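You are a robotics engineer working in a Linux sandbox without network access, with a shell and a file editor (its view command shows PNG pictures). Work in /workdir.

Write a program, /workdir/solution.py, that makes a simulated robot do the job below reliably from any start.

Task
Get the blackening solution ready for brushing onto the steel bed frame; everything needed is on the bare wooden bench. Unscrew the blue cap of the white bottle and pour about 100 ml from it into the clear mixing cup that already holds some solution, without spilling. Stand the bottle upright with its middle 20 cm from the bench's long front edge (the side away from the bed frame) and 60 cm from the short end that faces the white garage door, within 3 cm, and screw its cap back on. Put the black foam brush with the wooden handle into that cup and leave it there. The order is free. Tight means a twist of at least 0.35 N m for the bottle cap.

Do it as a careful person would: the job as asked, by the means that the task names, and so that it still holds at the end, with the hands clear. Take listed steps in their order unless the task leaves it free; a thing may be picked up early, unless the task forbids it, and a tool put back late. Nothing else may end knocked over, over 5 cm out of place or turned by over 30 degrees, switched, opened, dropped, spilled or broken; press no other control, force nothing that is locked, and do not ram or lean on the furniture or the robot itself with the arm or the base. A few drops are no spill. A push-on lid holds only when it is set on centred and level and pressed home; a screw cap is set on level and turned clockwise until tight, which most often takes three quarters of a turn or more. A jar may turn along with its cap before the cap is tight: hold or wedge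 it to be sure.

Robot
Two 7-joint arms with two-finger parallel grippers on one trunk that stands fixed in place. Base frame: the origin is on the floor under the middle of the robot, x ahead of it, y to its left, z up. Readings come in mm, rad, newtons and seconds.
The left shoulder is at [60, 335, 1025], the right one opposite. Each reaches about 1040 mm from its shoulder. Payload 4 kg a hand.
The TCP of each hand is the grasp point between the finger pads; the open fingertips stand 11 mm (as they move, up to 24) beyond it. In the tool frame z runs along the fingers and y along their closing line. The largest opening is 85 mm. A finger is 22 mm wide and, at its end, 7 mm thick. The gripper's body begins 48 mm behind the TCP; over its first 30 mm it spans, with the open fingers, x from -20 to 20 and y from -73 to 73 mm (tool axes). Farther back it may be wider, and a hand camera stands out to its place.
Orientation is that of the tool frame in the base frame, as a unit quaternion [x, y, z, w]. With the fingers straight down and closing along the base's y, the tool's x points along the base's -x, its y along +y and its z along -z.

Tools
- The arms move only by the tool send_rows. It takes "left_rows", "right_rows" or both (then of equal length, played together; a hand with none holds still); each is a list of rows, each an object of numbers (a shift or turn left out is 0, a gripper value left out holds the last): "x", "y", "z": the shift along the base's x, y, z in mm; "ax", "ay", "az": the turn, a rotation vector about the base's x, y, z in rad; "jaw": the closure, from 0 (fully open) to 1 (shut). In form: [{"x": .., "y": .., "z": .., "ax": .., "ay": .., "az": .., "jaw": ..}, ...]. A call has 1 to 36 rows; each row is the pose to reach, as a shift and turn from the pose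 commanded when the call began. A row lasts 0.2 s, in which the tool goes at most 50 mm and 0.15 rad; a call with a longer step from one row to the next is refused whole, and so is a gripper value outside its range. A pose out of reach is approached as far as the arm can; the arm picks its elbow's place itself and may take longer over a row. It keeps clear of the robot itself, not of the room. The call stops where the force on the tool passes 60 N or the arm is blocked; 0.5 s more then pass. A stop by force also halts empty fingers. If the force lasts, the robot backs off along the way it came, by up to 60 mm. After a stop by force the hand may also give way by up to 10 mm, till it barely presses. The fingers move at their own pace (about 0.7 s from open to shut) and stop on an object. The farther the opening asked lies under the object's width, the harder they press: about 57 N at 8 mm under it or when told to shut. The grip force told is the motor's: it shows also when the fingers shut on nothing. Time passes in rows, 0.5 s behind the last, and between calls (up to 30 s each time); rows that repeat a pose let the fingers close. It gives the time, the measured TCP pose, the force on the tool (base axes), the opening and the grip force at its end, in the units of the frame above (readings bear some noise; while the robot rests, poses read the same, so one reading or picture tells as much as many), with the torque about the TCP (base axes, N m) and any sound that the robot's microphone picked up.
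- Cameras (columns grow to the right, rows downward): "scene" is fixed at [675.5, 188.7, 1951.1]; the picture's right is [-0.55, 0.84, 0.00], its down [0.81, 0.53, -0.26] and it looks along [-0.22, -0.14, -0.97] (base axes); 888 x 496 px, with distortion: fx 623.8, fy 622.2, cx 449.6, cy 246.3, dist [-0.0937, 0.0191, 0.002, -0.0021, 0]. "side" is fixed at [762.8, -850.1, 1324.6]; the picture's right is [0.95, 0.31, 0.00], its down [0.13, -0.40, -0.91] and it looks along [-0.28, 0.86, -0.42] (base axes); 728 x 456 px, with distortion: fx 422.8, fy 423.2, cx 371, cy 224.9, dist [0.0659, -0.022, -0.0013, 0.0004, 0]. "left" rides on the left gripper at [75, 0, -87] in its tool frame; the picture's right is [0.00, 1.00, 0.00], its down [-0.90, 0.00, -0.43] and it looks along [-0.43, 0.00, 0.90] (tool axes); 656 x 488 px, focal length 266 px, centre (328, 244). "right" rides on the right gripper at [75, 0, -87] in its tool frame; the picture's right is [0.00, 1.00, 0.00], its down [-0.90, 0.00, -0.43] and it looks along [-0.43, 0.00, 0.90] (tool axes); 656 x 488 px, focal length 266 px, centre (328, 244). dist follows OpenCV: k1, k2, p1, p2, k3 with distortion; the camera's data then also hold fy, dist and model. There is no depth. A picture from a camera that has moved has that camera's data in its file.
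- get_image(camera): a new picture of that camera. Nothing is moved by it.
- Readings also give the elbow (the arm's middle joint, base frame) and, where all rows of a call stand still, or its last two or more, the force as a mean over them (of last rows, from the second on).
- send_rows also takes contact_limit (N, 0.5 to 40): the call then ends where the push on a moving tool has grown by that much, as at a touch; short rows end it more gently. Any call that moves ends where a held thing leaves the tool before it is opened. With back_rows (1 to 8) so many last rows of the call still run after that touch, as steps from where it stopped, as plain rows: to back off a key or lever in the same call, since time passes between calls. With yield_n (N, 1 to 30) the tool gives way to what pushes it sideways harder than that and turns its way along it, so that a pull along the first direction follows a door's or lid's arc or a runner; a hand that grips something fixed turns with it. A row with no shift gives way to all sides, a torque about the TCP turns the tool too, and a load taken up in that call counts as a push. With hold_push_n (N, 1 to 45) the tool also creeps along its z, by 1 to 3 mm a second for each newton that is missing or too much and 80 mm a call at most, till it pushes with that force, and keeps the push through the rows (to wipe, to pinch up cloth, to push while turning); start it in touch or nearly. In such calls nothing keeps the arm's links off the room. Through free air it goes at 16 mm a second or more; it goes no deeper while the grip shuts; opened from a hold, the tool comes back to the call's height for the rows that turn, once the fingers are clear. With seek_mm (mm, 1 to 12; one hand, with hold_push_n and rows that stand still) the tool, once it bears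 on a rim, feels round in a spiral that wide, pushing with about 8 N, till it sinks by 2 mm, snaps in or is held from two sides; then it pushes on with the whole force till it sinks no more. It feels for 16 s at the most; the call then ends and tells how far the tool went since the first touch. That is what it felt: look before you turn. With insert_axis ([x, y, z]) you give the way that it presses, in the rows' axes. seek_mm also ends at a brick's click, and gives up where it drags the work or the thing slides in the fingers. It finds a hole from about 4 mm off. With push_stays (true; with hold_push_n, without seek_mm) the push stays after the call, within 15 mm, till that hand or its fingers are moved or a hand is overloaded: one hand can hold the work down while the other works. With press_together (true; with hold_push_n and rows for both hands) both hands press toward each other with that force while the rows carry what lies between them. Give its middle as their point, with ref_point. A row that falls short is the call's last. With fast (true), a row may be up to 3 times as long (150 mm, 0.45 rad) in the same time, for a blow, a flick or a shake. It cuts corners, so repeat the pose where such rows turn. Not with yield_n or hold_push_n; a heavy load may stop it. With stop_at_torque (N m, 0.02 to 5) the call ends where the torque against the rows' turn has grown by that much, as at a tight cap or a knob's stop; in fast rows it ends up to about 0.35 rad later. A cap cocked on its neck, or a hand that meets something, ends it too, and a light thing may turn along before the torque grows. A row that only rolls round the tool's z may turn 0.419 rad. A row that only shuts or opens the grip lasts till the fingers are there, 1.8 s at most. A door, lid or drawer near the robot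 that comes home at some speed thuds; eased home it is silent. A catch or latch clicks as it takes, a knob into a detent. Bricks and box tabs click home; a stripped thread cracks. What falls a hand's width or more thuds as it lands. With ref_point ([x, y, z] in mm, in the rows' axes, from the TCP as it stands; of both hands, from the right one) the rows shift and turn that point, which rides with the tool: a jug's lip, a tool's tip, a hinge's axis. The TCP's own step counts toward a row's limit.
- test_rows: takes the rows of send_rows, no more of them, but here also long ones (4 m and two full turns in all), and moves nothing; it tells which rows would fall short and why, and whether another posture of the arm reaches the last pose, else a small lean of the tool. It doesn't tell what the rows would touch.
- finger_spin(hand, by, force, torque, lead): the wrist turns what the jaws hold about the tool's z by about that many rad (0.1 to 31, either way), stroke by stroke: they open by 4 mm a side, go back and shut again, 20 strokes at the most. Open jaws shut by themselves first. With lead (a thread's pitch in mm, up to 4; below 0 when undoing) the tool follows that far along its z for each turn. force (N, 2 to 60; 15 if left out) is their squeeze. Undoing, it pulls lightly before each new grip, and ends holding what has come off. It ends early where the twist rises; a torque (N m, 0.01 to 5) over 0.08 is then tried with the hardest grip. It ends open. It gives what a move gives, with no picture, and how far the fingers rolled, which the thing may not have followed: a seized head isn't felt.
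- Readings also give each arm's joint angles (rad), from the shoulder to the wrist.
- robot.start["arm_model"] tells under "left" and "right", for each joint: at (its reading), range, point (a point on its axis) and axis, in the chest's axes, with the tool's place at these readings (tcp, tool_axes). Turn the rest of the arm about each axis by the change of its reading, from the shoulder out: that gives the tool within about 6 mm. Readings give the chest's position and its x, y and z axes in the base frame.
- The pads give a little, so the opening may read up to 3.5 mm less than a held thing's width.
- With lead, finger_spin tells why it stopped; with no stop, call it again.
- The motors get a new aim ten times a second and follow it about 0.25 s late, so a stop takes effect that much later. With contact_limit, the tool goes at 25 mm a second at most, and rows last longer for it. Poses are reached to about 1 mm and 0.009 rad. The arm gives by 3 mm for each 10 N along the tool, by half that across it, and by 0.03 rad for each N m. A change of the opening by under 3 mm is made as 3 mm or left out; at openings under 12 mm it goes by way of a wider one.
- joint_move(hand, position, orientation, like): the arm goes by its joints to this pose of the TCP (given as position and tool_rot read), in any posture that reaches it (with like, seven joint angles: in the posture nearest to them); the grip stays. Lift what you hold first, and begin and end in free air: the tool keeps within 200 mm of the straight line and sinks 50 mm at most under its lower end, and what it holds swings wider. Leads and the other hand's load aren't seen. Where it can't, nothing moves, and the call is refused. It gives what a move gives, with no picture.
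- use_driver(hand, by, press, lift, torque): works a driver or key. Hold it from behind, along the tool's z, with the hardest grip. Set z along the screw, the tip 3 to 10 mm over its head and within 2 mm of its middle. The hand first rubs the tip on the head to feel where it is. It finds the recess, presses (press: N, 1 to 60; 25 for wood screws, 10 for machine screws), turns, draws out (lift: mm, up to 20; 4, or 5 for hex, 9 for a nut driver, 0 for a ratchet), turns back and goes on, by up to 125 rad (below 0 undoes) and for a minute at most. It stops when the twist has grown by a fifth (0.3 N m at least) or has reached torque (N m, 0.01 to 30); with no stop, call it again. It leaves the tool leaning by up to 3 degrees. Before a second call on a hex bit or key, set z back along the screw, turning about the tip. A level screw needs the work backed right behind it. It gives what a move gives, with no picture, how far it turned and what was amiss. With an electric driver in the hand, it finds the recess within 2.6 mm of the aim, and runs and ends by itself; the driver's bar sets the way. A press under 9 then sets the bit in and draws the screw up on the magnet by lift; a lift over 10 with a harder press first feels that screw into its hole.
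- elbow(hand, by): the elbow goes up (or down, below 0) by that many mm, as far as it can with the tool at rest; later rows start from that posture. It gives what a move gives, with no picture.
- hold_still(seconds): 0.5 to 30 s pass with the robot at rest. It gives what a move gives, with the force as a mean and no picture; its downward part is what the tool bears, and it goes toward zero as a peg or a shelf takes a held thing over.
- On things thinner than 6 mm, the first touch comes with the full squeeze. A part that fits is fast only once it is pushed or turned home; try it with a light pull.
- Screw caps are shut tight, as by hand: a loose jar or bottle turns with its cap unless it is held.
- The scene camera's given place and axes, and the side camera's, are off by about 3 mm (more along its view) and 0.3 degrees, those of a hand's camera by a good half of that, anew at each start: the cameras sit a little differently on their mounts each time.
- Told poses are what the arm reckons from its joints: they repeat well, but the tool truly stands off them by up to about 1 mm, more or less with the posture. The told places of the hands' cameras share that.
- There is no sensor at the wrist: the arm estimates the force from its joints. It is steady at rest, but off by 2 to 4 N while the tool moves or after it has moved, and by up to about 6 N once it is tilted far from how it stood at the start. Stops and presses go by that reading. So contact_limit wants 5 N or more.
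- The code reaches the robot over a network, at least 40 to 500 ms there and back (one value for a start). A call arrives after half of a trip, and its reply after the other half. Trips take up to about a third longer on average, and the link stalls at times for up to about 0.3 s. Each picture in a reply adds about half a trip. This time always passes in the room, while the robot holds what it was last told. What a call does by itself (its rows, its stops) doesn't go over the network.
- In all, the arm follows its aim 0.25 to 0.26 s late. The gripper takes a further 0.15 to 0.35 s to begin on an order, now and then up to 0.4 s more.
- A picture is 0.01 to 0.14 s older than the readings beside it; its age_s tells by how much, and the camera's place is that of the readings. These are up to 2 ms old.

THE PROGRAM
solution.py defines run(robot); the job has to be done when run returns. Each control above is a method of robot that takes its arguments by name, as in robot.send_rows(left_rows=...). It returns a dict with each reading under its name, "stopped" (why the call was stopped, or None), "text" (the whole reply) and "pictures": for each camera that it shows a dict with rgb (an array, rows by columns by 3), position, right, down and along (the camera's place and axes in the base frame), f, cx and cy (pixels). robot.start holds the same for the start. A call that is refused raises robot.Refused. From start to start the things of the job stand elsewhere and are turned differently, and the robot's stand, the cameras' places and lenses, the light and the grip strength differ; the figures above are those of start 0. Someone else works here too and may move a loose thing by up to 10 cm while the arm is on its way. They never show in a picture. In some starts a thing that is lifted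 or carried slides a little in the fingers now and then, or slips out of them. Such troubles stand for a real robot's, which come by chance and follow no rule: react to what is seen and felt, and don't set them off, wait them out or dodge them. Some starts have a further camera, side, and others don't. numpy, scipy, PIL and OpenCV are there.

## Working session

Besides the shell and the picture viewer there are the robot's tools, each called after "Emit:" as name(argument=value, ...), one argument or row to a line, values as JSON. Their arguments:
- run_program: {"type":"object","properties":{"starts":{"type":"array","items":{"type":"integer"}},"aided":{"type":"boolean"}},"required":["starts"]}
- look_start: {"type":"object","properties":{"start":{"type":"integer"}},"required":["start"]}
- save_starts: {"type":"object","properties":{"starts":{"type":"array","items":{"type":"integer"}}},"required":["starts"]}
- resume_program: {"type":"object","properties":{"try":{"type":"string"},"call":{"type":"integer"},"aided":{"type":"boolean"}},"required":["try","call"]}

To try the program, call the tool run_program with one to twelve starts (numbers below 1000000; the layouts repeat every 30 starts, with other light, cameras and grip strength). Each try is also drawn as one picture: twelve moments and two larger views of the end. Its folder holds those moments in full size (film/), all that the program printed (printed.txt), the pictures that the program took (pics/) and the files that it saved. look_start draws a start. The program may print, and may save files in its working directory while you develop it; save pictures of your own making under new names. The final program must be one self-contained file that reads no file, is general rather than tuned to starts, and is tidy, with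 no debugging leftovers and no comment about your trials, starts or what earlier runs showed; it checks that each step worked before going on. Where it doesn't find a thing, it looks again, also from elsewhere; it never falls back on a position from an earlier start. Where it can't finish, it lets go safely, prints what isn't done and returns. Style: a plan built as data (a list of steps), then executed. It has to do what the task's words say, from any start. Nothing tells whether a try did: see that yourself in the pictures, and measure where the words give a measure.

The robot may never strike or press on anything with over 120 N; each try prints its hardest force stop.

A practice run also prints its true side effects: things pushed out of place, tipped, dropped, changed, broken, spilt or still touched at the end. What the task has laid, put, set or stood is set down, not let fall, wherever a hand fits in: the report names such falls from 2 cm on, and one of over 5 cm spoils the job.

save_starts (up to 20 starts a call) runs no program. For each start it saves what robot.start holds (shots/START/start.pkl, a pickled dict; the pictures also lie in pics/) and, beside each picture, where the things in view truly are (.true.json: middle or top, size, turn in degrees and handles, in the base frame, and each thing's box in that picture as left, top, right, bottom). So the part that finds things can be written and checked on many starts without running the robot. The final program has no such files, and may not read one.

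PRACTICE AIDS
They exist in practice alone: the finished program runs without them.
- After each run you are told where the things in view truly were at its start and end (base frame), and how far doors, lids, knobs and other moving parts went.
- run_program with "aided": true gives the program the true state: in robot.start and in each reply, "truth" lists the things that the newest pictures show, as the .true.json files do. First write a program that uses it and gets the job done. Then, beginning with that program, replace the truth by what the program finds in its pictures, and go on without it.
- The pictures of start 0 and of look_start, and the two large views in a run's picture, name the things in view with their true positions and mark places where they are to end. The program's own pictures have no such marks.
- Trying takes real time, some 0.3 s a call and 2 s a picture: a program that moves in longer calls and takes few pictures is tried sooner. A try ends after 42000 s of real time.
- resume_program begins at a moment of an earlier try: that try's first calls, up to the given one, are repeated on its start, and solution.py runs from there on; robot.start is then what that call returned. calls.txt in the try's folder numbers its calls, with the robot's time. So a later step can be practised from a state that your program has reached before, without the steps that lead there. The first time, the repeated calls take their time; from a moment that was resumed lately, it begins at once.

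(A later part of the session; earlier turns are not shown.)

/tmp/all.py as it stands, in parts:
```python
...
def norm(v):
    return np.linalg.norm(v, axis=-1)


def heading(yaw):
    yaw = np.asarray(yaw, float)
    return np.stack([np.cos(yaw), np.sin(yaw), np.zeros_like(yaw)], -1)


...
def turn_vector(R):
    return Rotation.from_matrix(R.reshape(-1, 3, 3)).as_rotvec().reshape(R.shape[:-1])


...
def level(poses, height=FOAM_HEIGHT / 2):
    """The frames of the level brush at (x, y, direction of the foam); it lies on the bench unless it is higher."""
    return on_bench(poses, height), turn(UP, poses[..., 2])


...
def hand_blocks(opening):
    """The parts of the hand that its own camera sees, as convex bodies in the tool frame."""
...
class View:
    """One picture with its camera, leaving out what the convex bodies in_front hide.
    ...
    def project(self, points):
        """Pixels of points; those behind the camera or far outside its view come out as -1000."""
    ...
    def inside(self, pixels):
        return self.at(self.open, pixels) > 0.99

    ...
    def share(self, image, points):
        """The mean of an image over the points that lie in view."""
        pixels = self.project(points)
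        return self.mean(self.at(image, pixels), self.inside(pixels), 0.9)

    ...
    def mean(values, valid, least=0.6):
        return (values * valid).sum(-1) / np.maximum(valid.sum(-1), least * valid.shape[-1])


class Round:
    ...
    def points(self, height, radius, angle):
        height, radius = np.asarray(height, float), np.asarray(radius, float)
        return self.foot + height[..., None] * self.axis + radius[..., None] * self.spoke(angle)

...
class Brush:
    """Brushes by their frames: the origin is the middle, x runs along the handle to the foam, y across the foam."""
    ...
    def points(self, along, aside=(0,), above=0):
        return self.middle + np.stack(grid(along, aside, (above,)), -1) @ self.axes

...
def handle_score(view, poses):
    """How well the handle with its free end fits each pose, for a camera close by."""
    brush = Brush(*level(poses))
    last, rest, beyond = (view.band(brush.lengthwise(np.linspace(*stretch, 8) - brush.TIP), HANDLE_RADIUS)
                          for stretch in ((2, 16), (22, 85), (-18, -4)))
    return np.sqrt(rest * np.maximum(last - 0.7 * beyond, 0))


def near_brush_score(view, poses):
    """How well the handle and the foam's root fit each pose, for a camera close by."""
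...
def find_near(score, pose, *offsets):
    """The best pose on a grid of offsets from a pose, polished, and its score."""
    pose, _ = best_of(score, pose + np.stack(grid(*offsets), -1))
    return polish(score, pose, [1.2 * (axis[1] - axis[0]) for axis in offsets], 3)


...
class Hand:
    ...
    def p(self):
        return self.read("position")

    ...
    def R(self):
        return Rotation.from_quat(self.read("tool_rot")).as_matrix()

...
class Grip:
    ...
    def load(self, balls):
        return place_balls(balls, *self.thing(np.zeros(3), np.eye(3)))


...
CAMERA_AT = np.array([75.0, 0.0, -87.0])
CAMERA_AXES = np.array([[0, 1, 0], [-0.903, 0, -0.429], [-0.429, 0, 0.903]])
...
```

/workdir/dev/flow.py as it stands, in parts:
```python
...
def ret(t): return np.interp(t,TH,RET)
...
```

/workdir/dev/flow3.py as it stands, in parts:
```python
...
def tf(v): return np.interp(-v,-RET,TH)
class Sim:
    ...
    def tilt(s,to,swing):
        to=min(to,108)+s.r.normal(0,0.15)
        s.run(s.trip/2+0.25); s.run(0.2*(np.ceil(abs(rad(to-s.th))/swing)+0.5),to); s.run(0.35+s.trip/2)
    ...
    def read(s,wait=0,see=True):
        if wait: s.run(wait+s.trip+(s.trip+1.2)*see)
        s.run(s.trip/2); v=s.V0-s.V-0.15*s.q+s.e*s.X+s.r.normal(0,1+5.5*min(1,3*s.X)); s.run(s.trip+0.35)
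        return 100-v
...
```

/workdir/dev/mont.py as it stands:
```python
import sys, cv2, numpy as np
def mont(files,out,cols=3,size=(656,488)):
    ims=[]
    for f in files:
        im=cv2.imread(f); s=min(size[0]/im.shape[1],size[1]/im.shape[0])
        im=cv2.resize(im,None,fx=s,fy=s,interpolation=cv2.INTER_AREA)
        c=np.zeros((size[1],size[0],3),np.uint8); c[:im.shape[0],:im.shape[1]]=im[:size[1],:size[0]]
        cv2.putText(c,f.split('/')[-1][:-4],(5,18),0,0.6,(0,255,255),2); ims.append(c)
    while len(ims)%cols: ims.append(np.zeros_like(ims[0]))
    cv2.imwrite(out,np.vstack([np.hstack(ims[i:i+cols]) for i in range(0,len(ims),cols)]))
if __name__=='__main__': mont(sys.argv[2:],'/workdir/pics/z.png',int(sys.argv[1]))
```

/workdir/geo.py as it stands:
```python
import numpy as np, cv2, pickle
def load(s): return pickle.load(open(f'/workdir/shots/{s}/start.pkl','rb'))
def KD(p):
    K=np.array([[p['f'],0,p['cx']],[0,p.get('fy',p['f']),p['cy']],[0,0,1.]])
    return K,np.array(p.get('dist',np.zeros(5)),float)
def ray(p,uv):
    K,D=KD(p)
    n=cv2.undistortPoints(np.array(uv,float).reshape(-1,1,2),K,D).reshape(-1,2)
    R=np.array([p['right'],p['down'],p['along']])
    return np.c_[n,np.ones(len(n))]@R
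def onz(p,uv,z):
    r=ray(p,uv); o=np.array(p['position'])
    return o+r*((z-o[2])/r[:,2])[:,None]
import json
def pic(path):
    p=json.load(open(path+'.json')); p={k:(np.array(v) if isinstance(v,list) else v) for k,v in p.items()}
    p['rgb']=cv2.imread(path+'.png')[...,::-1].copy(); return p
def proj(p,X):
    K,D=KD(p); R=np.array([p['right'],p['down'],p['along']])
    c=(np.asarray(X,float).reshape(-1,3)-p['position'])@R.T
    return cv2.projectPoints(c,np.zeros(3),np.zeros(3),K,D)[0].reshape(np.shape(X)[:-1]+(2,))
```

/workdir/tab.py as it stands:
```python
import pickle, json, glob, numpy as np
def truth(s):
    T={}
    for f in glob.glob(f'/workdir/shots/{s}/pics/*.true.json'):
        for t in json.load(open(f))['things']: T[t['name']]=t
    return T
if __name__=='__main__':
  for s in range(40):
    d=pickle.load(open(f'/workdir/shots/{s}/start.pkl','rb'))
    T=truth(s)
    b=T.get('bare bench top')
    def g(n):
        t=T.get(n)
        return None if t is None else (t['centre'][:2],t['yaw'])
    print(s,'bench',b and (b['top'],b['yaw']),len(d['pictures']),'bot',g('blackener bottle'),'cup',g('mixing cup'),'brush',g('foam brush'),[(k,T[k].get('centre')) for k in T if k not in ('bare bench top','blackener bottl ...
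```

```bash
cd /workdir && cat dev/flow3.py; cd dev && timeout 500 python3 flow5.py
```

```text
import sys; sys.path.insert(0,'/workdir/dev')
from flow import *
MODELS=[([0.80,1.0,1.215,19.6,0.57],204,312),([0.566,1.5,1.206,20,0.66],214,320),([0.14,2.5,1.23,20.3,1.09],250,356)]
def tf(v): return np.interp(-v,-RET,TH)
class Sim:
    def __init__(s,seed,model,extra=0):
        s.r=r=np.random.default_rng(seed); P,lo,hi=MODELS[model]
        s.k,s.p,s.s,s.e,s.tau=P; s.k*=np.exp(r.normal(0,0.15)); s.s*=1+r.normal(0,0.04); s.e+=r.normal(0,3)
        s.V=s.V0=r.uniform(lo-10,hi+10)+extra; s.th=56.0; s.X=0; s.trip=r.uniform(0.06,0.65); s.cling=0; s.t=0; s.tops=0; s.q=0; s.qmax=0
    def run(s,T,to=None):
        n=max(1,int(round(T/0.05))); path=np.linspace(s.th,s.th if to is None else to,n+1)[1:]
        for th,R in zip(path,150+s.s*(ret(path)-150)):
            q=10*s.k*(max(s.V-R,0)/50)**s.p; s.V-=q*T/n; s.X+=T/n*(q/(q+2)-s.X)/s.tau
            s.cling+=T/n*q*np.clip((9-q)/4,0,1)*np.clip((89-th)/4,0,1); s.qmax=max(s.qmax,q)
        s.th=path[-1]; s.t+=T; s.q=q
    def tilt(s,to,swing):
        to=min(to,108)+s.r.normal(0,0.15)
        s.run(s.trip/2+0.25); s.run(0.2*(np.ceil(abs(rad(to-s.th))/swing)+0.5),to); s.run(0.35+s.trip/2)
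    def by(s,ml,swing): s.tilt(tf(ret(s.th)-ml),swing)
    def read(s,wait=0,see=True):
        if wait: s.run(wait+s.trip+(s.trip+1.2)*see)
        s.run(s.trip/2); v=s.V0-s.V-0.15*s.q+s.e*s.X+s.r.normal(0,1+5.5*min(1,3*s.X)); s.run(s.trip+0.35)
        return 100-v
def finish(s):
    for _ in range(3):
        st=s.th; s.tilt(st-17,0.1); w=s.read(2.5)
        if w<9: break
        s.tops+=1; s.tilt(st-2.9,0.05); s.tilt(tf(ret(st)-0.7*w),0.008); s.run(2+s.trip)
def seek(s,step):
    while s.th<105:
        s.by(step,0.05); w=s.read()
        if w<92: return w
def old(s):
    seek(s,28)
    for _ in range(3):
        w=s.read(1.5)
        if w<16: break
        s.by(w+13,0.006)
    finish(s)
def stepping(step,cap,gain,stop,swing=0.03):
    def f(s):
        w=seek(s,step)
        for _ in range(12):
            if w<stop: break
            s.by(min(cap,gain*(w-stop)+5),swing); w=s.read()
        finish(s)
    return f
def kick(step,k,add,stop,wait=0.8):
    def f(s):
        w=seek(s,step); s.by(np.clip(w-k,0,60),0.03)
        for _ in range(3):
            w=s.read(wait,False)
            if w<stop: break
            s.by(w+add,0.015)
        finish(s)
    return f
def ev(name,f,N=120,extra=0):
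    out=[]
    for m in range(3):
        S=[Sim(i,m,extra) for i in range(N)]
        for s in S: f(s)
        v=np.array([s.V0-s.V for s in S]); c=np.array([s.cling for s in S])
        out.append('%3.0f±%4.1f [%3.0f %3.0f] cl %4.1f/%4.1f top %.2f q%2.0f'%(v.mean(),v.std(),v.min(),v.max(),c.mean(),c.max(),np.mean([s.tops for s in S]),np.mean([s.qmax for s in S])))
    print('%-22s'%name,' | '.join(out),flush=True)
if __name__=='__main__':
    ev('old',old)
    for a in ((28,28,0.5,10),(40,28,0.5,10),(40,35,0.5,15),(45,30,0.4,10),(55,30,0.4,10),(45,25,0.3,10),(45,25,0.3,5),(45,45,0.6,15)): ev('step %s'%(a,),stepping(*a))
    for a in ((40,40,-10,12),(45,40,-15,12),(45,30,-10,12)): ev('kick %s'%(a,),kick(*a))
(0.5, 0, 8, 5, 0.7, 0, 1)                first 104± 8.2 final 105± 7.4 [ 90 129] >120  2% | top  5% x1.0 -> 111± 5 | cling  5.6 p95 12.6 | qmax 17
(0.55, 5, 8, 5, 0.7, 0, 1)               first 101± 8.4 final 103± 7.4 [ 89 125] >120  2% | top  8% x1.0 -> 109± 4 | cling  5.8 p95 12.8 | qmax 16
(0.6, 10, 8, 5, 0.7, 0, 1)               first 100± 8.1 final 102± 7.0 [ 89 122] >120  1% | top 12% x1.0 -> 108± 4 | cling  6.0 p95 14.4 | qmax 16
(0.7, 15, 8, 5, 0.7, 0, 1)               first 100± 8.3 final 103± 7.1 [ 90 124] >120  0% | top 12% x1.0 -> 109± 4 | cling  5.7 p95 13.5 | qmax 16
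(0.7, 15, 8, 8, 0.7, 0, 1)               first  98± 8.2 final 102± 6.8 [ 90 119] >120  0% | top 17% x1.0 -> 108± 4 | cling  5.7 p95 13.5 | qmax 16
(0.8, 25, 8, 5, 0.7, 0, 1)               first  98± 8.1 final 101± 6.1 [ 89 121] >120  0% | top 17% x1.0 -> 105± 4 | cling  6.2 p95 16.4 | qmax 15
(0.8, 25, 4, 3, 0.7, 0, 1)               first  97± 7.5 final 100± 5.9 [ 89 122] >120  0% | top 18% x1.0 -> 104± 4 | cling  6.5 p95 18.4 | qmax 15
(0.7, 15, 4, 3, 0.7, 0, 1)               first 100± 8.1 final 102± 7.0 [ 90 122] >120  1% | top 11% x1.0 -> 108± 5 | cling  5.8 p95 13.8 | qmax 16
(0.6, 0, 8, 10, 0.7, 0, 1)               first 104±10.1 final 106± 9.1 [ 88 130] >120  7% | top 10% x1.0 -> 117± 4 | cling  4.7 p95 10.2 | qmax 20
(0.6, 0, 8, 10, 0.7, 0, 0)               first 104±10.1 final 105± 8.4 [ 88 130] >120  4% | top 10% x1.0 -> 105± 4 | cling  4.7 p95 10.2 | qmax 20
(0.9, 25, 8, 8, 0.7, 0, 0.5)             first  99± 8.6 final 102± 6.7 [ 88 121] >120  0% | top 16% x1.0 -> 106± 4 | cling  4.6 p95 12.1 | qmax 18
(0.7, 15, 8, 5, 0.7, 0, 0)               first 100± 8.3 final 101± 6.7 [ 90 124] >120  0% | top 12% x1.0 ->  99± 3 | cling  5.7 p95 13.5 | qmax 16
(0.7, 15, 8, 5, 1, 0, 0)                 first 100± 8.3 final 102± 6.6 [ 90 124] >120  0% | top 12% x1.0 -> 100± 3 | cling  5.7 p95 13.5 | qmax 16
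(0.7, 15, 8, 5, 0.7, 10, 1)              first 100± 8.3 final 102± 6.8 [ 90 124] >120  0% | top 12% x1.0 -> 104± 4 | cling  5.7 p95 14.1 | qmax 16
(0.7, 15, 8, 5, 0.7, 0, 1)               first 100± 8.9 final 103± 7.4 [ 89 125] >120  1% | top 15% x1.0 -> 108± 3 | cling 13.2 p95 29.8 | qmax 17
(0.7, 15, 8, 5, 0.7, 0, 1)               first 101± 8.2 final 103± 7.2 [ 90 123] >120  1% | top 10% x1.0 -> 109± 5 | cling  2.2 p95  7.5 | qmax 16
```

```bash
cd /workdir/dev && cat > flow6.py <<'EOF'
import sys; sys.path.insert(0,'/workdir/dev')
from flow3 import *
def ctl(g,b,least,stop,back,again,out):
    def f(s):
        def rd():
            return s.read()-(s.r.uniform(10,70) if s.r.random()<out and s.X>0.05 else 0)
        w=100; base=s.th
        for k in range(4):
            while w>stop and s.th<105:
                s.tilt(tf(ret(base)-max(g*w-b,least)),0.05); base=s.th; w=min(w,rd())
            s.tilt(base-17,0.1); w=s.read(2.5)
            if not hasattr(s,'first'): s.first=s.V0-s.V
            if w<again: break
            s.tops+=1
            if back is not None: s.tilt(base-back,0.05)
    return f
def ev(a,N=100,extra=0):
    S=[Sim(i+1000*m,m,extra) for m in range(3) for i in range(N)]
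    for s in S: ctl(*a)(s)
    v=np.array([s.V0-s.V for s in S]); c=np.array([s.cling for s in S]); f=np.array([s.first for s in S]); n=np.array([s.tops for s in S]); t=n>0
    print('%-40s first %3.0f±%4.1f final %3.0f±%4.1f [%3.0f %3.0f] >120 %2.0f%% | top %2.0f%% x%.1f -> %3.0f±%2.0f | cling %4.1f p95 %4.1f | qmax %.0f'%(a,f.mean(),f.std(),v.mean(),v.std(),v.min(),v.max(),100*np.mean(v>120),100*t.mean(),n[t].mean(),v[t].mean(),v[t].std(),c.mean(),np.percentile(c,95),np.mean([s.qmax for s in S])),flush=True)
for out in (0,0.08):
  for a in [(0.7,15,8,6,None,10),(0.7,15,10,6,None,10),(0.7,15,10,8,None,10),(0.7,15,10,8,2.9,10),(0.8,20,10,8,None,10),(0.9,25,8,8,None,10),(0.9,25,10,9,None,9),(0.8,22,8,8,None,8)]: ev(a+(out,))
EOF
timeout 560 python3 flow6.py
```

```text
(0.7, 15, 8, 6, None, 10, 0)             first 100± 8.6 final 102± 6.9 [ 89 122] >120  1% | top 12% x1.0 -> 103± 5 | cling  5.6 p95 13.3 | qmax 16
(0.7, 15, 10, 6, None, 10, 0)            first 101± 9.0 final 103± 7.2 [ 89 123] >120  2% | top 11% x1.0 -> 104± 4 | cling  5.5 p95 13.1 | qmax 16
(0.7, 15, 10, 8, None, 10, 0)            first  99± 9.3 final 102± 6.9 [ 89 123] >120  1% | top 17% x1.0 -> 104± 4 | cling  5.5 p95 13.2 | qmax 16
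(0.7, 15, 10, 8, 2.9, 10, 0)             first  99± 9.3 final 102± 7.0 [ 89 123] >120  1% | top 17% x1.0 -> 105± 5 | cling  5.6 p95 13.2 | qmax 16
(0.8, 20, 10, 8, None, 10, 0)            first  99± 8.9 final 102± 7.0 [ 89 123] >120  1% | top 14% x1.0 -> 104± 4 | cling  4.8 p95 11.1 | qmax 17
(0.9, 25, 8, 8, None, 10, 0)             first 100± 8.9 final 103± 7.1 [ 89 128] >120  2% | top 14% x1.0 -> 105± 5 | cling  4.5 p95 11.5 | qmax 18
(0.9, 25, 10, 9, None, 9, 0)             first 100± 9.2 final 104± 7.0 [ 90 130] >120  2% | top 17% x1.0 -> 107± 4 | cling  4.5 p95 11.2 | qmax 18
(0.8, 22, 8, 8, None, 8, 0)              first  98± 8.3 final 102± 5.8 [ 91 123] >120  1% | top 25% x1.0 -> 104± 4 | cling  5.1 p95 11.9 | qmax 17
(0.7, 15, 8, 6, None, 10, 0.08)          first  94±15.4 final 101± 6.7 [ 89 122] >120  1% | top 24% x1.1 -> 102± 5 | cling  6.5 p95 14.9 | qmax 16
(0.7, 15, 10, 6, None, 10, 0.08)         first  95±15.7 final 102± 7.1 [ 89 123] >120  1% | top 23% x1.1 -> 104± 6 | cling  6.4 p95 14.9 | qmax 16
(0.7, 15, 10, 8, None, 10, 0.08)         first  94±16.1 final 102± 6.8 [ 89 123] >120  1% | top 29% x1.1 -> 103± 5 | cling  6.4 p95 14.9 | qmax 16
(0.7, 15, 10, 8, 2.9, 10, 0.08)          first  94±16.1 final 102± 7.0 [ 89 123] >120  1% | top 29% x1.1 -> 104± 6 | cling  6.5 p95 14.9 | qmax 16
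(0.8, 20, 10, 8, None, 10, 0.08)         first  94±15.2 final 102± 6.9 [ 89 123] >120  1% | top 27% x1.1 -> 103± 5 | cling  6.1 p95 16.5 | qmax 17
(0.9, 25, 8, 8, None, 10, 0.08)          first  96±13.2 final 102± 7.1 [ 89 128] >120  1% | top 26% x1.1 -> 103± 5 | cling  5.8 p95 13.4 | qmax 18
(0.9, 25, 10, 9, None, 9, 0.08)          first  96±13.2 final 103± 7.1 [ 90 130] >120  2% | top 29% x1.0 -> 104± 6 | cling  5.6 p95 13.3 | qmax 18
(0.8, 22, 8, 8, None, 8, 0.08)           first  92±15.3 final 102± 5.9 [ 91 123] >120  1% | top 36% x1.1 -> 103± 5 | cling  6.7 p95 20.4 | qmax 16
```

```bash
cd /workdir && ls runs | sed 's/_start.*//' | uniq -c | tail -14; d=runs/025_start81; tail -60 $d/calls.txt | cut -c1-160; ls $d/pics | tail -30; grep -n -A3 "brush near" $d/notes.txt; cat dev/lib.py | head -40
```

```text
     12 010
      4 011
      4 012
      6 013
      6 014
      6 015
      6 016
     12 017
     12 023
      6 024
     12 025
      8 026
     12 027
     12 028
151 341.9 s send_rows
152 342.0 s get_image
153 344.3 s send_rows
154 348.9 s joint_move
155 353.6 s joint_move
156 353.7 s get_image
157 354.2 s get_image
158 357.3 s get_image
159 359.1 s get_image
160 366.1 s send_rows
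161 368.6 s joint_move
162 368.7 s get_image
163 371.0 s send_rows
164 373.8 s send_rows
165 374.0 s get_image
166 376.2 s send_rows
167 376.4 s get_image
168 378.3 s send_rows
169 380.7 s send_rows
170 382.0 s send_rows
171 383.5 s send_rows
172 385.7 s send_rows
173 387.8 s send_rows
174 391.1 s joint_move
175 391.3 s get_image
176 393.2 s get_image
177 399.0 s send_rows
178 402.1 s joint_move
179 404.8 s joint_move
180 406.5 s send_rows
181 406.6 s get_image
182 408.7 s send_rows
183 411.7 s send_rows
184 411.9 s get_image
185 414.1 s send_rows
186 414.3 s get_image
187 416.2 s send_rows
188 419.3 s send_rows
189 419.4 s get_image
190 420.1 s get_image
191 424.7 s send_rows
192 424.8 s get_image
193 425.4 s get_image
194 426.9 s send_rows
195 430.7 s send_rows
196 434.4 s send_rows
197 434.5 s get_image
198 435.1 s get_image
199 437.5 s send_rows
200 439.8 s send_rows
201 439.9 s get_image
202 441.3 s send_rows
203 444.7 s joint_move
204 444.9 s get_image
205 450.8 s joint_move
206 452.1 s send_rows
207 452.2 s get_image
208 453.6 s send_rows
209 457.6 s joint_move
210 457.8 s get_image
201_scene.json
201_scene.png
202_scene.json
202_scene.png
207_left.json
207_left.png
210_left.json
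210_left.png
213_scene.json
213_scene.png
216_scene.json
216_scene.png
217_left.json
217_left.png
219_left.json
219_left.png
220_scene.json
220_scene.png
224_scene.json
224_scene.png
225_left.json
225_left.png
228_left.json
228_left.png
231_scene.json
231_scene.png
234_left.json
234_left.png
237_scene.json
237_scene.png
116:brush near [ 624.78 -316.18    0.83] 0.67
117-between the fingers 0.66 [-0.25 -0.16  0.65]
118-brush width 10.0 [ 582.7 -362.1  826.9]
119-t 376 bottle far [709.26   3.6 ] 0.79
--
130:brush near [ 704.7  -128.77    0.16] 0.75
131-between the fingers 0.72 [ 0.07 -0.41 -0.4 ]
132-brush width 10.0 [ 638.7 -139.8  828.2]
133-t 414 bottle far [709.26   3.6 ] 0.79
import sys, glob, json, pickle, time; sys.path.insert(0,'/workdir')
_src=''.join(open(f).read() for f in sorted(glob.glob('/workdir/src/*.py')))
open('/tmp/all.py','w').write(_src)
exec(compile(_src,'/tmp/all.py','exec'))
from geo import load, pic
from tab import truth
np.set_printoptions(precision=2,suppress=True,linewidth=170)
```

```bash
cd /workdir && cat > dev/v1.py <<'EOF'
"""second look at the brush: wood share where the foam should be"""
import sys; sys.path.insert(0,'/workdir/dev')
from lib import *
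import os,re
def L(p):
    j=json.load(open(p[:-3]+'json')); j['rgb']=cv2.imread(p)[...,::-1].copy(); return j
def tool(j):
    A=np.array([j['right'],j['down'],j['along']]); R=A.T@CAMERA_AXES
    return np.array(j['position'])-R@CAMERA_AT,R
out=[]
for run in sys.argv[1:]:
  for d in sorted(glob.glob(f'/workdir/runs/{run}_start*')):
    pics=sorted(p for p in glob.glob(d+'/pics/*.png') if ('left' in os.path.basename(p) or 'right' in os.path.basename(p)))
    T=[tool(json.load(open(p[:-3]+'json'))) for p in pics]
    for k in range(1,len(pics)):
        (p0,R0),(p1,R1)=T[k-1],T[k]
        if p1[2]<845 and norm(turn_vector(R0@R1.T))<0.4 and 80<(p1-p0)@R1[:,2]<120 and pics[k][-8:]==pics[k-1][-8:] and R1[2,2]<-0.5:
            views=[View(L(pics[i]),[T[i][0]+b@T[i][1].T for b in hand_blocks(64)]) for i in (k-1,k)]
            # first look: search round the grip point
            best=(None,-1)
            yaw=np.arctan2(R1[1,1],R1[0,1])+np.pi/2
            for y in (yaw,yaw+np.pi):
                for along in (0,62):
                    r=find_near(lambda b: near_brush_score(views[0],b),np.append(p1[:2]+along*heading(y)[:2],y),np.arange(-20,21,2.),np.arange(-20,21,2.),np.array([-.03,0,.03]))
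                    if r[1]>best[1]: best=r
            pose=best[0]; v=views[1]; b=Brush(*level(pose))
            off=np.arange(-8,9,2.)
            val=find_near(lambda b: np.maximum(near_brush_score(v,b),handle_score(v,b)),pose,off,off,(-0.03,0,0.03))[1]
            pts=b.points(np.linspace(b.ROOT+12,b.TIP-12,5),np.linspace(-13,13,3),b.FACE)
            print(os.path.basename(d),os.path.basename(pics[k]),'first %.2f second %.2f wood %.2f dark %.2f seen %.2f'%(best[1],val,v.share(v.wood,pts),v.share(v.dark,pts),v.inside(v.project(pts)).mean()),flush=True)
EOF
for r in 017 023 025 026 027 028; do (timeout 560 python3 dev/v1.py $r > /tmp/v1_$r.txt 2>&1 &) ; done; sleep 100; cat /tmp/v1_*.txt | wc -l; cat /tmp/v1_*.txt | awk '$8>0.03 || $6<0.3'; nproc; pgrep -f v1.py | wc -l
```

```text
207
017_start60 138_right.png first 0.06 second 0.27 wood 0.67 dark 0.25 seen 1.00
017_start61 149_right.png first 0.07 second 0.29 wood 0.82 dark 0.12 seen 1.00
017_start62 148_right.png first 0.06 second 0.23 wood 0.77 dark 0.15 seen 1.00
017_start63 142_right.png first 0.06 second 0.26 wood 0.73 dark 0.17 seen 1.00
017_start63 204_left.png first 0.78 second 0.08 wood 0.89 dark 0.06 seen 1.00
017_start64 143_right.png first 0.05 second 0.27 wood 0.72 dark 0.22 seen 1.00
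017_start65 146_right.png first 0.07 second 0.26 wood 0.78 dark 0.13 seen 1.00
017_start66 153_right.png first 0.13 second 0.15 wood 0.00 dark 0.00 seen 0.00
017_start66 217_left.png first 0.73 second 0.15 wood 1.00 dark 0.00 seen 1.00
017_start67 142_right.png first 0.05 second 0.25 wood 0.78 dark 0.10 seen 1.00
017_start68 141_right.png first 0.07 second 0.28 wood 0.63 dark 0.22 seen 1.00
017_start69 135_right.png first 0.08 second 0.22 wood 0.58 dark 0.30 seen 1.00
017_start70 149_right.png first 0.07 second 0.32 wood 0.84 dark 0.07 seen 1.00
017_start71 152_right.png first 0.05 second 0.28 wood 0.81 dark 0.12 seen 1.00
023_start149 144_right.png first 0.13 second 0.20 wood 0.00 dark 0.00 seen 0.00
023_start160 153_right.png first 0.09 second 0.30 wood 0.77 dark 0.13 seen 1.00
023_start160 196_right.png first 0.81 second 0.69 wood 0.20 dark 0.80 seen 1.00
023_start173 172_right.png first 0.05 second 0.37 wood 0.90 dark 0.01 seen 1.00
023_start173 216_left.png first 0.66 second 0.09 wood 0.67 dark 0.00 seen 0.60
023_start72 150_right.png first 0.05 second 0.25 wood 0.82 dark 0.11 seen 1.00
023_start72 193_right.png first 0.86 second 0.03 wood 1.00 dark 0.00 seen 1.00
023_start72 209_right.png first 0.80 second 0.68 wood 0.27 dark 0.67 seen 1.00
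023_start73 153_right.png first 0.05 second 0.31 wood 0.82 dark 0.07 seen 1.00
023_start74 137_right.png first 0.05 second 0.27 wood 0.92 dark 0.00 seen 1.00
023_start75 145_right.png first 0.05 second 0.30 wood 0.82 dark 0.07 seen 1.00
023_start76 147_right.png first 0.05 second 0.27 wood 0.88 dark 0.05 seen 1.00
023_start77 145_right.png first 0.11 second 0.14 wood 0.00 dark 0.00 seen 0.00
023_start78 155_right.png first 0.05 second 0.23 wood 0.70 dark 0.23 seen 1.00
023_start79 140_right.png first 0.05 second 0.26 wood 0.80 dark 0.12 seen 1.00
023_start80 146_right.png first 0.05 second 0.37 wood 0.80 dark 0.08 seen 1.00
025_start81 148_right.png first 0.06 second 0.11 wood 0.82 dark 0.08 seen 1.00
025_start82 158_right.png first 0.25 second 0.13 wood 0.00 dark 0.00 seen 0.00
025_start83 151_right.png first 0.08 second 0.29 wood 0.82 dark 0.08 seen 1.00
025_start83 195_left.png first 0.70 second 0.04 wood 0.67 dark 0.00 seen 0.60
025_start84 151_right.png first 0.28 second 0.15 wood 0.00 dark 0.00 seen 0.00
025_start85 154_right.png first 0.05 second 0.36 wood 0.87 dark 0.04 seen 1.00
025_start85 217_left.png first 0.80 second 0.04 wood 1.00 dark 0.00 seen 1.00
025_start86 131_right.png first 0.08 second 0.32 wood 0.87 dark 0.06 seen 1.00
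025_start87 147_right.png first 0.05 second 0.33 wood 0.80 dark 0.12 seen 1.00
025_start88 149_right.png first 0.05 second 0.28 wood 0.90 dark 0.04 seen 1.00
025_start89 146_right.png first 0.30 second 0.15 wood 0.00 dark 0.00 seen 0.00
025_start90 137_right.png first 0.07 second 0.26 wood 0.80 dark 0.15 seen 1.00
025_start90 181_right.png first 0.67 second 0.04 wood 1.00 dark 0.00 seen 1.00
025_start91 149_right.png first 0.06 second 0.25 wood 0.80 dark 0.14 seen 1.00
025_start92 147_right.png first 0.05 second 0.10 wood 0.80 dark 0.07 seen 1.00
026_start15 048_right.png first 0.73 second 0.20 wood 0.00 dark 1.00 seen 1.00
026_start28 050_right.png first 0.57 second 0.05 wood 0.22 dark 0.00 seen 0.20
026_start28 124_right.png first 0.88 second 0.44 wood 0.19 dark 0.79 seen 1.00
026_start3 069_right.png first 0.74 second 0.05 wood 0.97 dark 0.00 seen 1.00
026_start3 086_right.png first 0.50 second 0.28 wood 0.00 dark 1.00 seen 1.00
026_start78 051_right.png first 0.73 second 0.03 wood 1.00 dark 0.00 seen 1.00
026_start78 069_right.png first 0.81 second 0.28 wood 0.00 dark 1.00 seen 1.00
026_start8 050_right.png first 0.64 second 0.04 wood 0.22 dark 0.00 seen 0.20
027_start210 133_right.png first 0.07 second 0.27 wood 0.80 dark 0.14 seen 1.00
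027_start211 151_right.png first 0.05 second 0.26 wood 0.78 dark 0.12 seen 1.00
027_start212 144_right.png first 0.05 second 0.24 wood 0.88 dark 0.02 seen 1.00
027_start213 150_right.png first 0.05 second 0.28 wood 0.90 dark 0.03 seen 1.00
027_start214 144_right.png first 0.05 second 0.32 wood 0.84 dark 0.07 seen 1.00
027_start215 143_right.png first 0.06 second 0.30 wood 0.89 dark 0.03 seen 1.00
027_start216 146_right.png first 0.06 second 0.30 wood 0.74 dark 0.16 seen 1.00
027_start217 135_right.png first 0.06 second 0.25 wood 0.73 dark 0.19 seen 1.00
027_start218 154_right.png first 0.06 second 0.26 wood 0.82 dark 0.10 seen 1.00
027_start219 141_right.png first 0.08 second 0.23 wood 0.75 dark 0.19 seen 1.00
027_start219 185_right.png first 0.96 second 0.82 wood 0.08 dark 0.84 seen 1.00
027_start220 144_right.png first 0.07 second 0.30 wood 0.82 dark 0.11 seen 1.00
027_start221 145_right.png first 0.05 second 0.28 wood 0.75 dark 0.14 seen 1.00
028_start222 146_right.png first 0.07 second 0.23 wood 0.73 dark 0.19 seen 1.00
028_start223 145_right.png first 0.05 second 0.22 wood 0.84 dark 0.06 seen 1.00
028_start223 186_right.png first 0.05 second 0.08 wood 0.79 dark 0.15 seen 1.00
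028_start224 130_right.png first 0.06 second 0.25 wood 0.80 dark 0.12 seen 1.00
028_start225 143_right.png first 0.07 second 0.25 wood 0.80 dark 0.15 seen 1.00
028_start225 185_right.png first 0.46 second 0.28 wood 0.00 dark 0.22 seen 0.20
028_start226 151_right.png first 0.08 second 0.23 wood 0.73 dark 0.18 seen 1.00
028_start227 146_right.png first 0.10 second 0.13 wood 0.00 dark 0.00 seen 0.00
028_start227 208_left.png first 0.79 second 0.30 wood 1.00 dark 0.00 seen 1.00
028_start228 155_right.png first 0.05 second 0.12 wood 0.65 dark 0.20 seen 1.00
028_start229 130_right.png first 0.10 second 0.18 wood 0.00 dark 0.00 seen 0.00
028_start230 152_right.png first 0.06 second 0.31 wood 0.67 dark 0.13 seen 1.00
028_start231 150_right.png first 0.05 second 0.31 wood 0.90 dark 0.03 seen 1.00
028_start231 192_right.png first 0.72 second 0.21 wood 0.22 dark 0.00 seen 0.20
028_start232 151_right.png first 0.28 second 0.13 wood 0.00 dark 0.00 seen 0.00
028_start233 155_right.png first 0.06 second 0.27 wood 0.78 dark 0.15 seen 1.00
2
0
```

```bash
cd /workdir && cat runs/028_start231/printed.txt; python3 dev/mont.py 3 runs/028_start231/pics/189_right.png runs/028_start231/pics/192_right.png runs/023_start72/pics/209_right.png; ls runs/028_start231/pics | grep png | sed -n '55,80p' | tr '\n' ' '; cat /tmp/v1_*.txt | awk '$4>0.34' | wc -l
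```

```text
Poured about 105 ml.
136_left.png 139_left.png 140_scene.png 143_right.png 145_right.png 150_right.png 154_right.png 156_right.png 161_right.png 166_left.png 169_left.png 170_scene.png 173_left.png 178_left.png 183_scene.png 184_scene.png 185_scene.png 186_scene.png 189_right.png 192_right.png 194_scene.png 202_scene.png 203_scene.png 208_left.png 211_left.png 214_scene.png 146
```

View /workdir/pics/z.png

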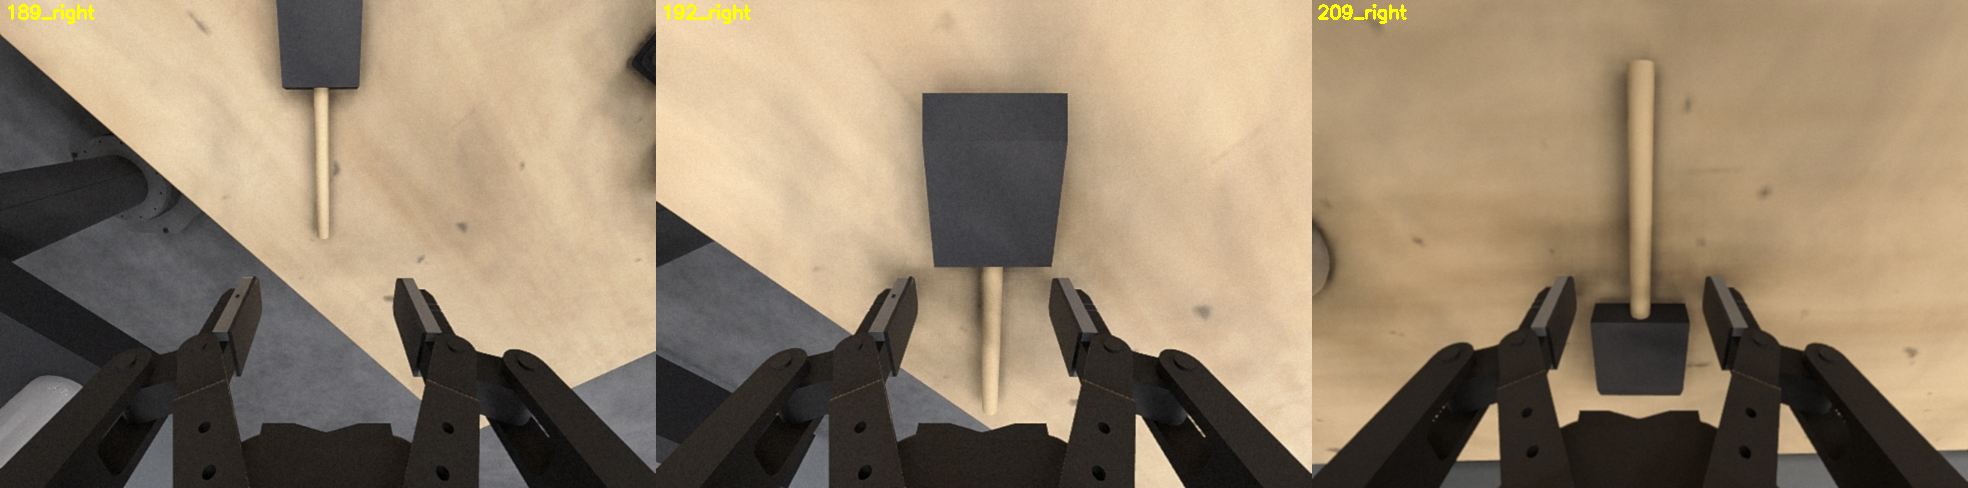

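```bash
cd /workdir && python3 - <<'EOF'
s=open('dev/v1.py').read()
s=s.replace("""'first %.2f second %.2f wood %.2f dark %.2f seen %.2f'%(best[1],val,v.share(v.wood,pts),v.share(v.dark,pts),v.inside(v.project(pts)).mean())""",
"""'first %.2f second %.2f foam %.2f handle %.2f seen %.2f'%(best[1],val,v.share(v.wood-v.dark,pts),v.share(v.dark-v.wood,b.points(np.linspace(5-b.TIP,b.ROOT-20,12))),v.inside(v.project(pts)).mean())""")
open('dev/v1.py','w').write(s)
EOF
(python3 dev/v1.py 017 023 025 > /tmp/v1_a.out 2>&1 &); python3 dev/v1.py 026 027 028 > /tmp/v1_b.out 2>&1; sleep 8; cat /tmp/v1_?.out | awk '$4>0.34' | wc -l; cat /tmp/v1_?.out | awk '$4>0.34 && ($8>-0.15 || $10>-0.3 || $6<0.3)'
```

```text
146
017_start63 204_left.png first 0.78 second 0.08 foam 0.82 handle -0.98 seen 1.00
017_start66 217_left.png first 0.73 second 0.15 foam 1.00 handle 0.21 seen 1.00
023_start173 216_left.png first 0.66 second 0.09 foam 0.67 handle -0.81 seen 0.60
023_start72 193_right.png first 0.86 second 0.03 foam 1.00 handle -1.00 seen 1.00
025_start83 195_left.png first 0.70 second 0.04 foam 0.67 handle -1.00 seen 0.60
025_start85 217_left.png first 0.80 second 0.04 foam 1.00 handle -1.00 seen 1.00
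025_start90 181_right.png first 0.67 second 0.04 foam 1.00 handle -1.00 seen 1.00
026_start12 046_right.png first 0.81 second 0.45 foam 0.00 handle -1.00 seen 0.00
026_start15 048_right.png first 0.73 second 0.20 foam -1.00 handle -0.83 seen 1.00
026_start28 050_right.png first 0.57 second 0.05 foam 0.22 handle -1.00 seen 0.20
026_start28 068_right.png first 0.66 second 0.43 foam 0.00 handle -0.88 seen 0.00
026_start3 069_right.png first 0.74 second 0.05 foam 0.97 handle -1.00 seen 1.00
026_start3 086_right.png first 0.50 second 0.28 foam -1.00 handle -1.00 seen 1.00
026_start78 051_right.png first 0.73 second 0.03 foam 1.00 handle -1.00 seen 1.00
026_start78 069_right.png first 0.81 second 0.28 foam -1.00 handle -0.83 seen 1.00
026_start8 050_right.png first 0.64 second 0.04 foam 0.22 handle -1.00 seen 0.20
028_start225 185_right.png first 0.46 second 0.28 foam -0.22 handle -1.00 seen 0.20
028_start227 208_left.png first 0.79 second 0.30 foam 1.00 handle 0.55 seen 1.00
028_start231 192_right.png first 0.72 second 0.21 foam 0.22 handle 1.00 seen 0.20
```

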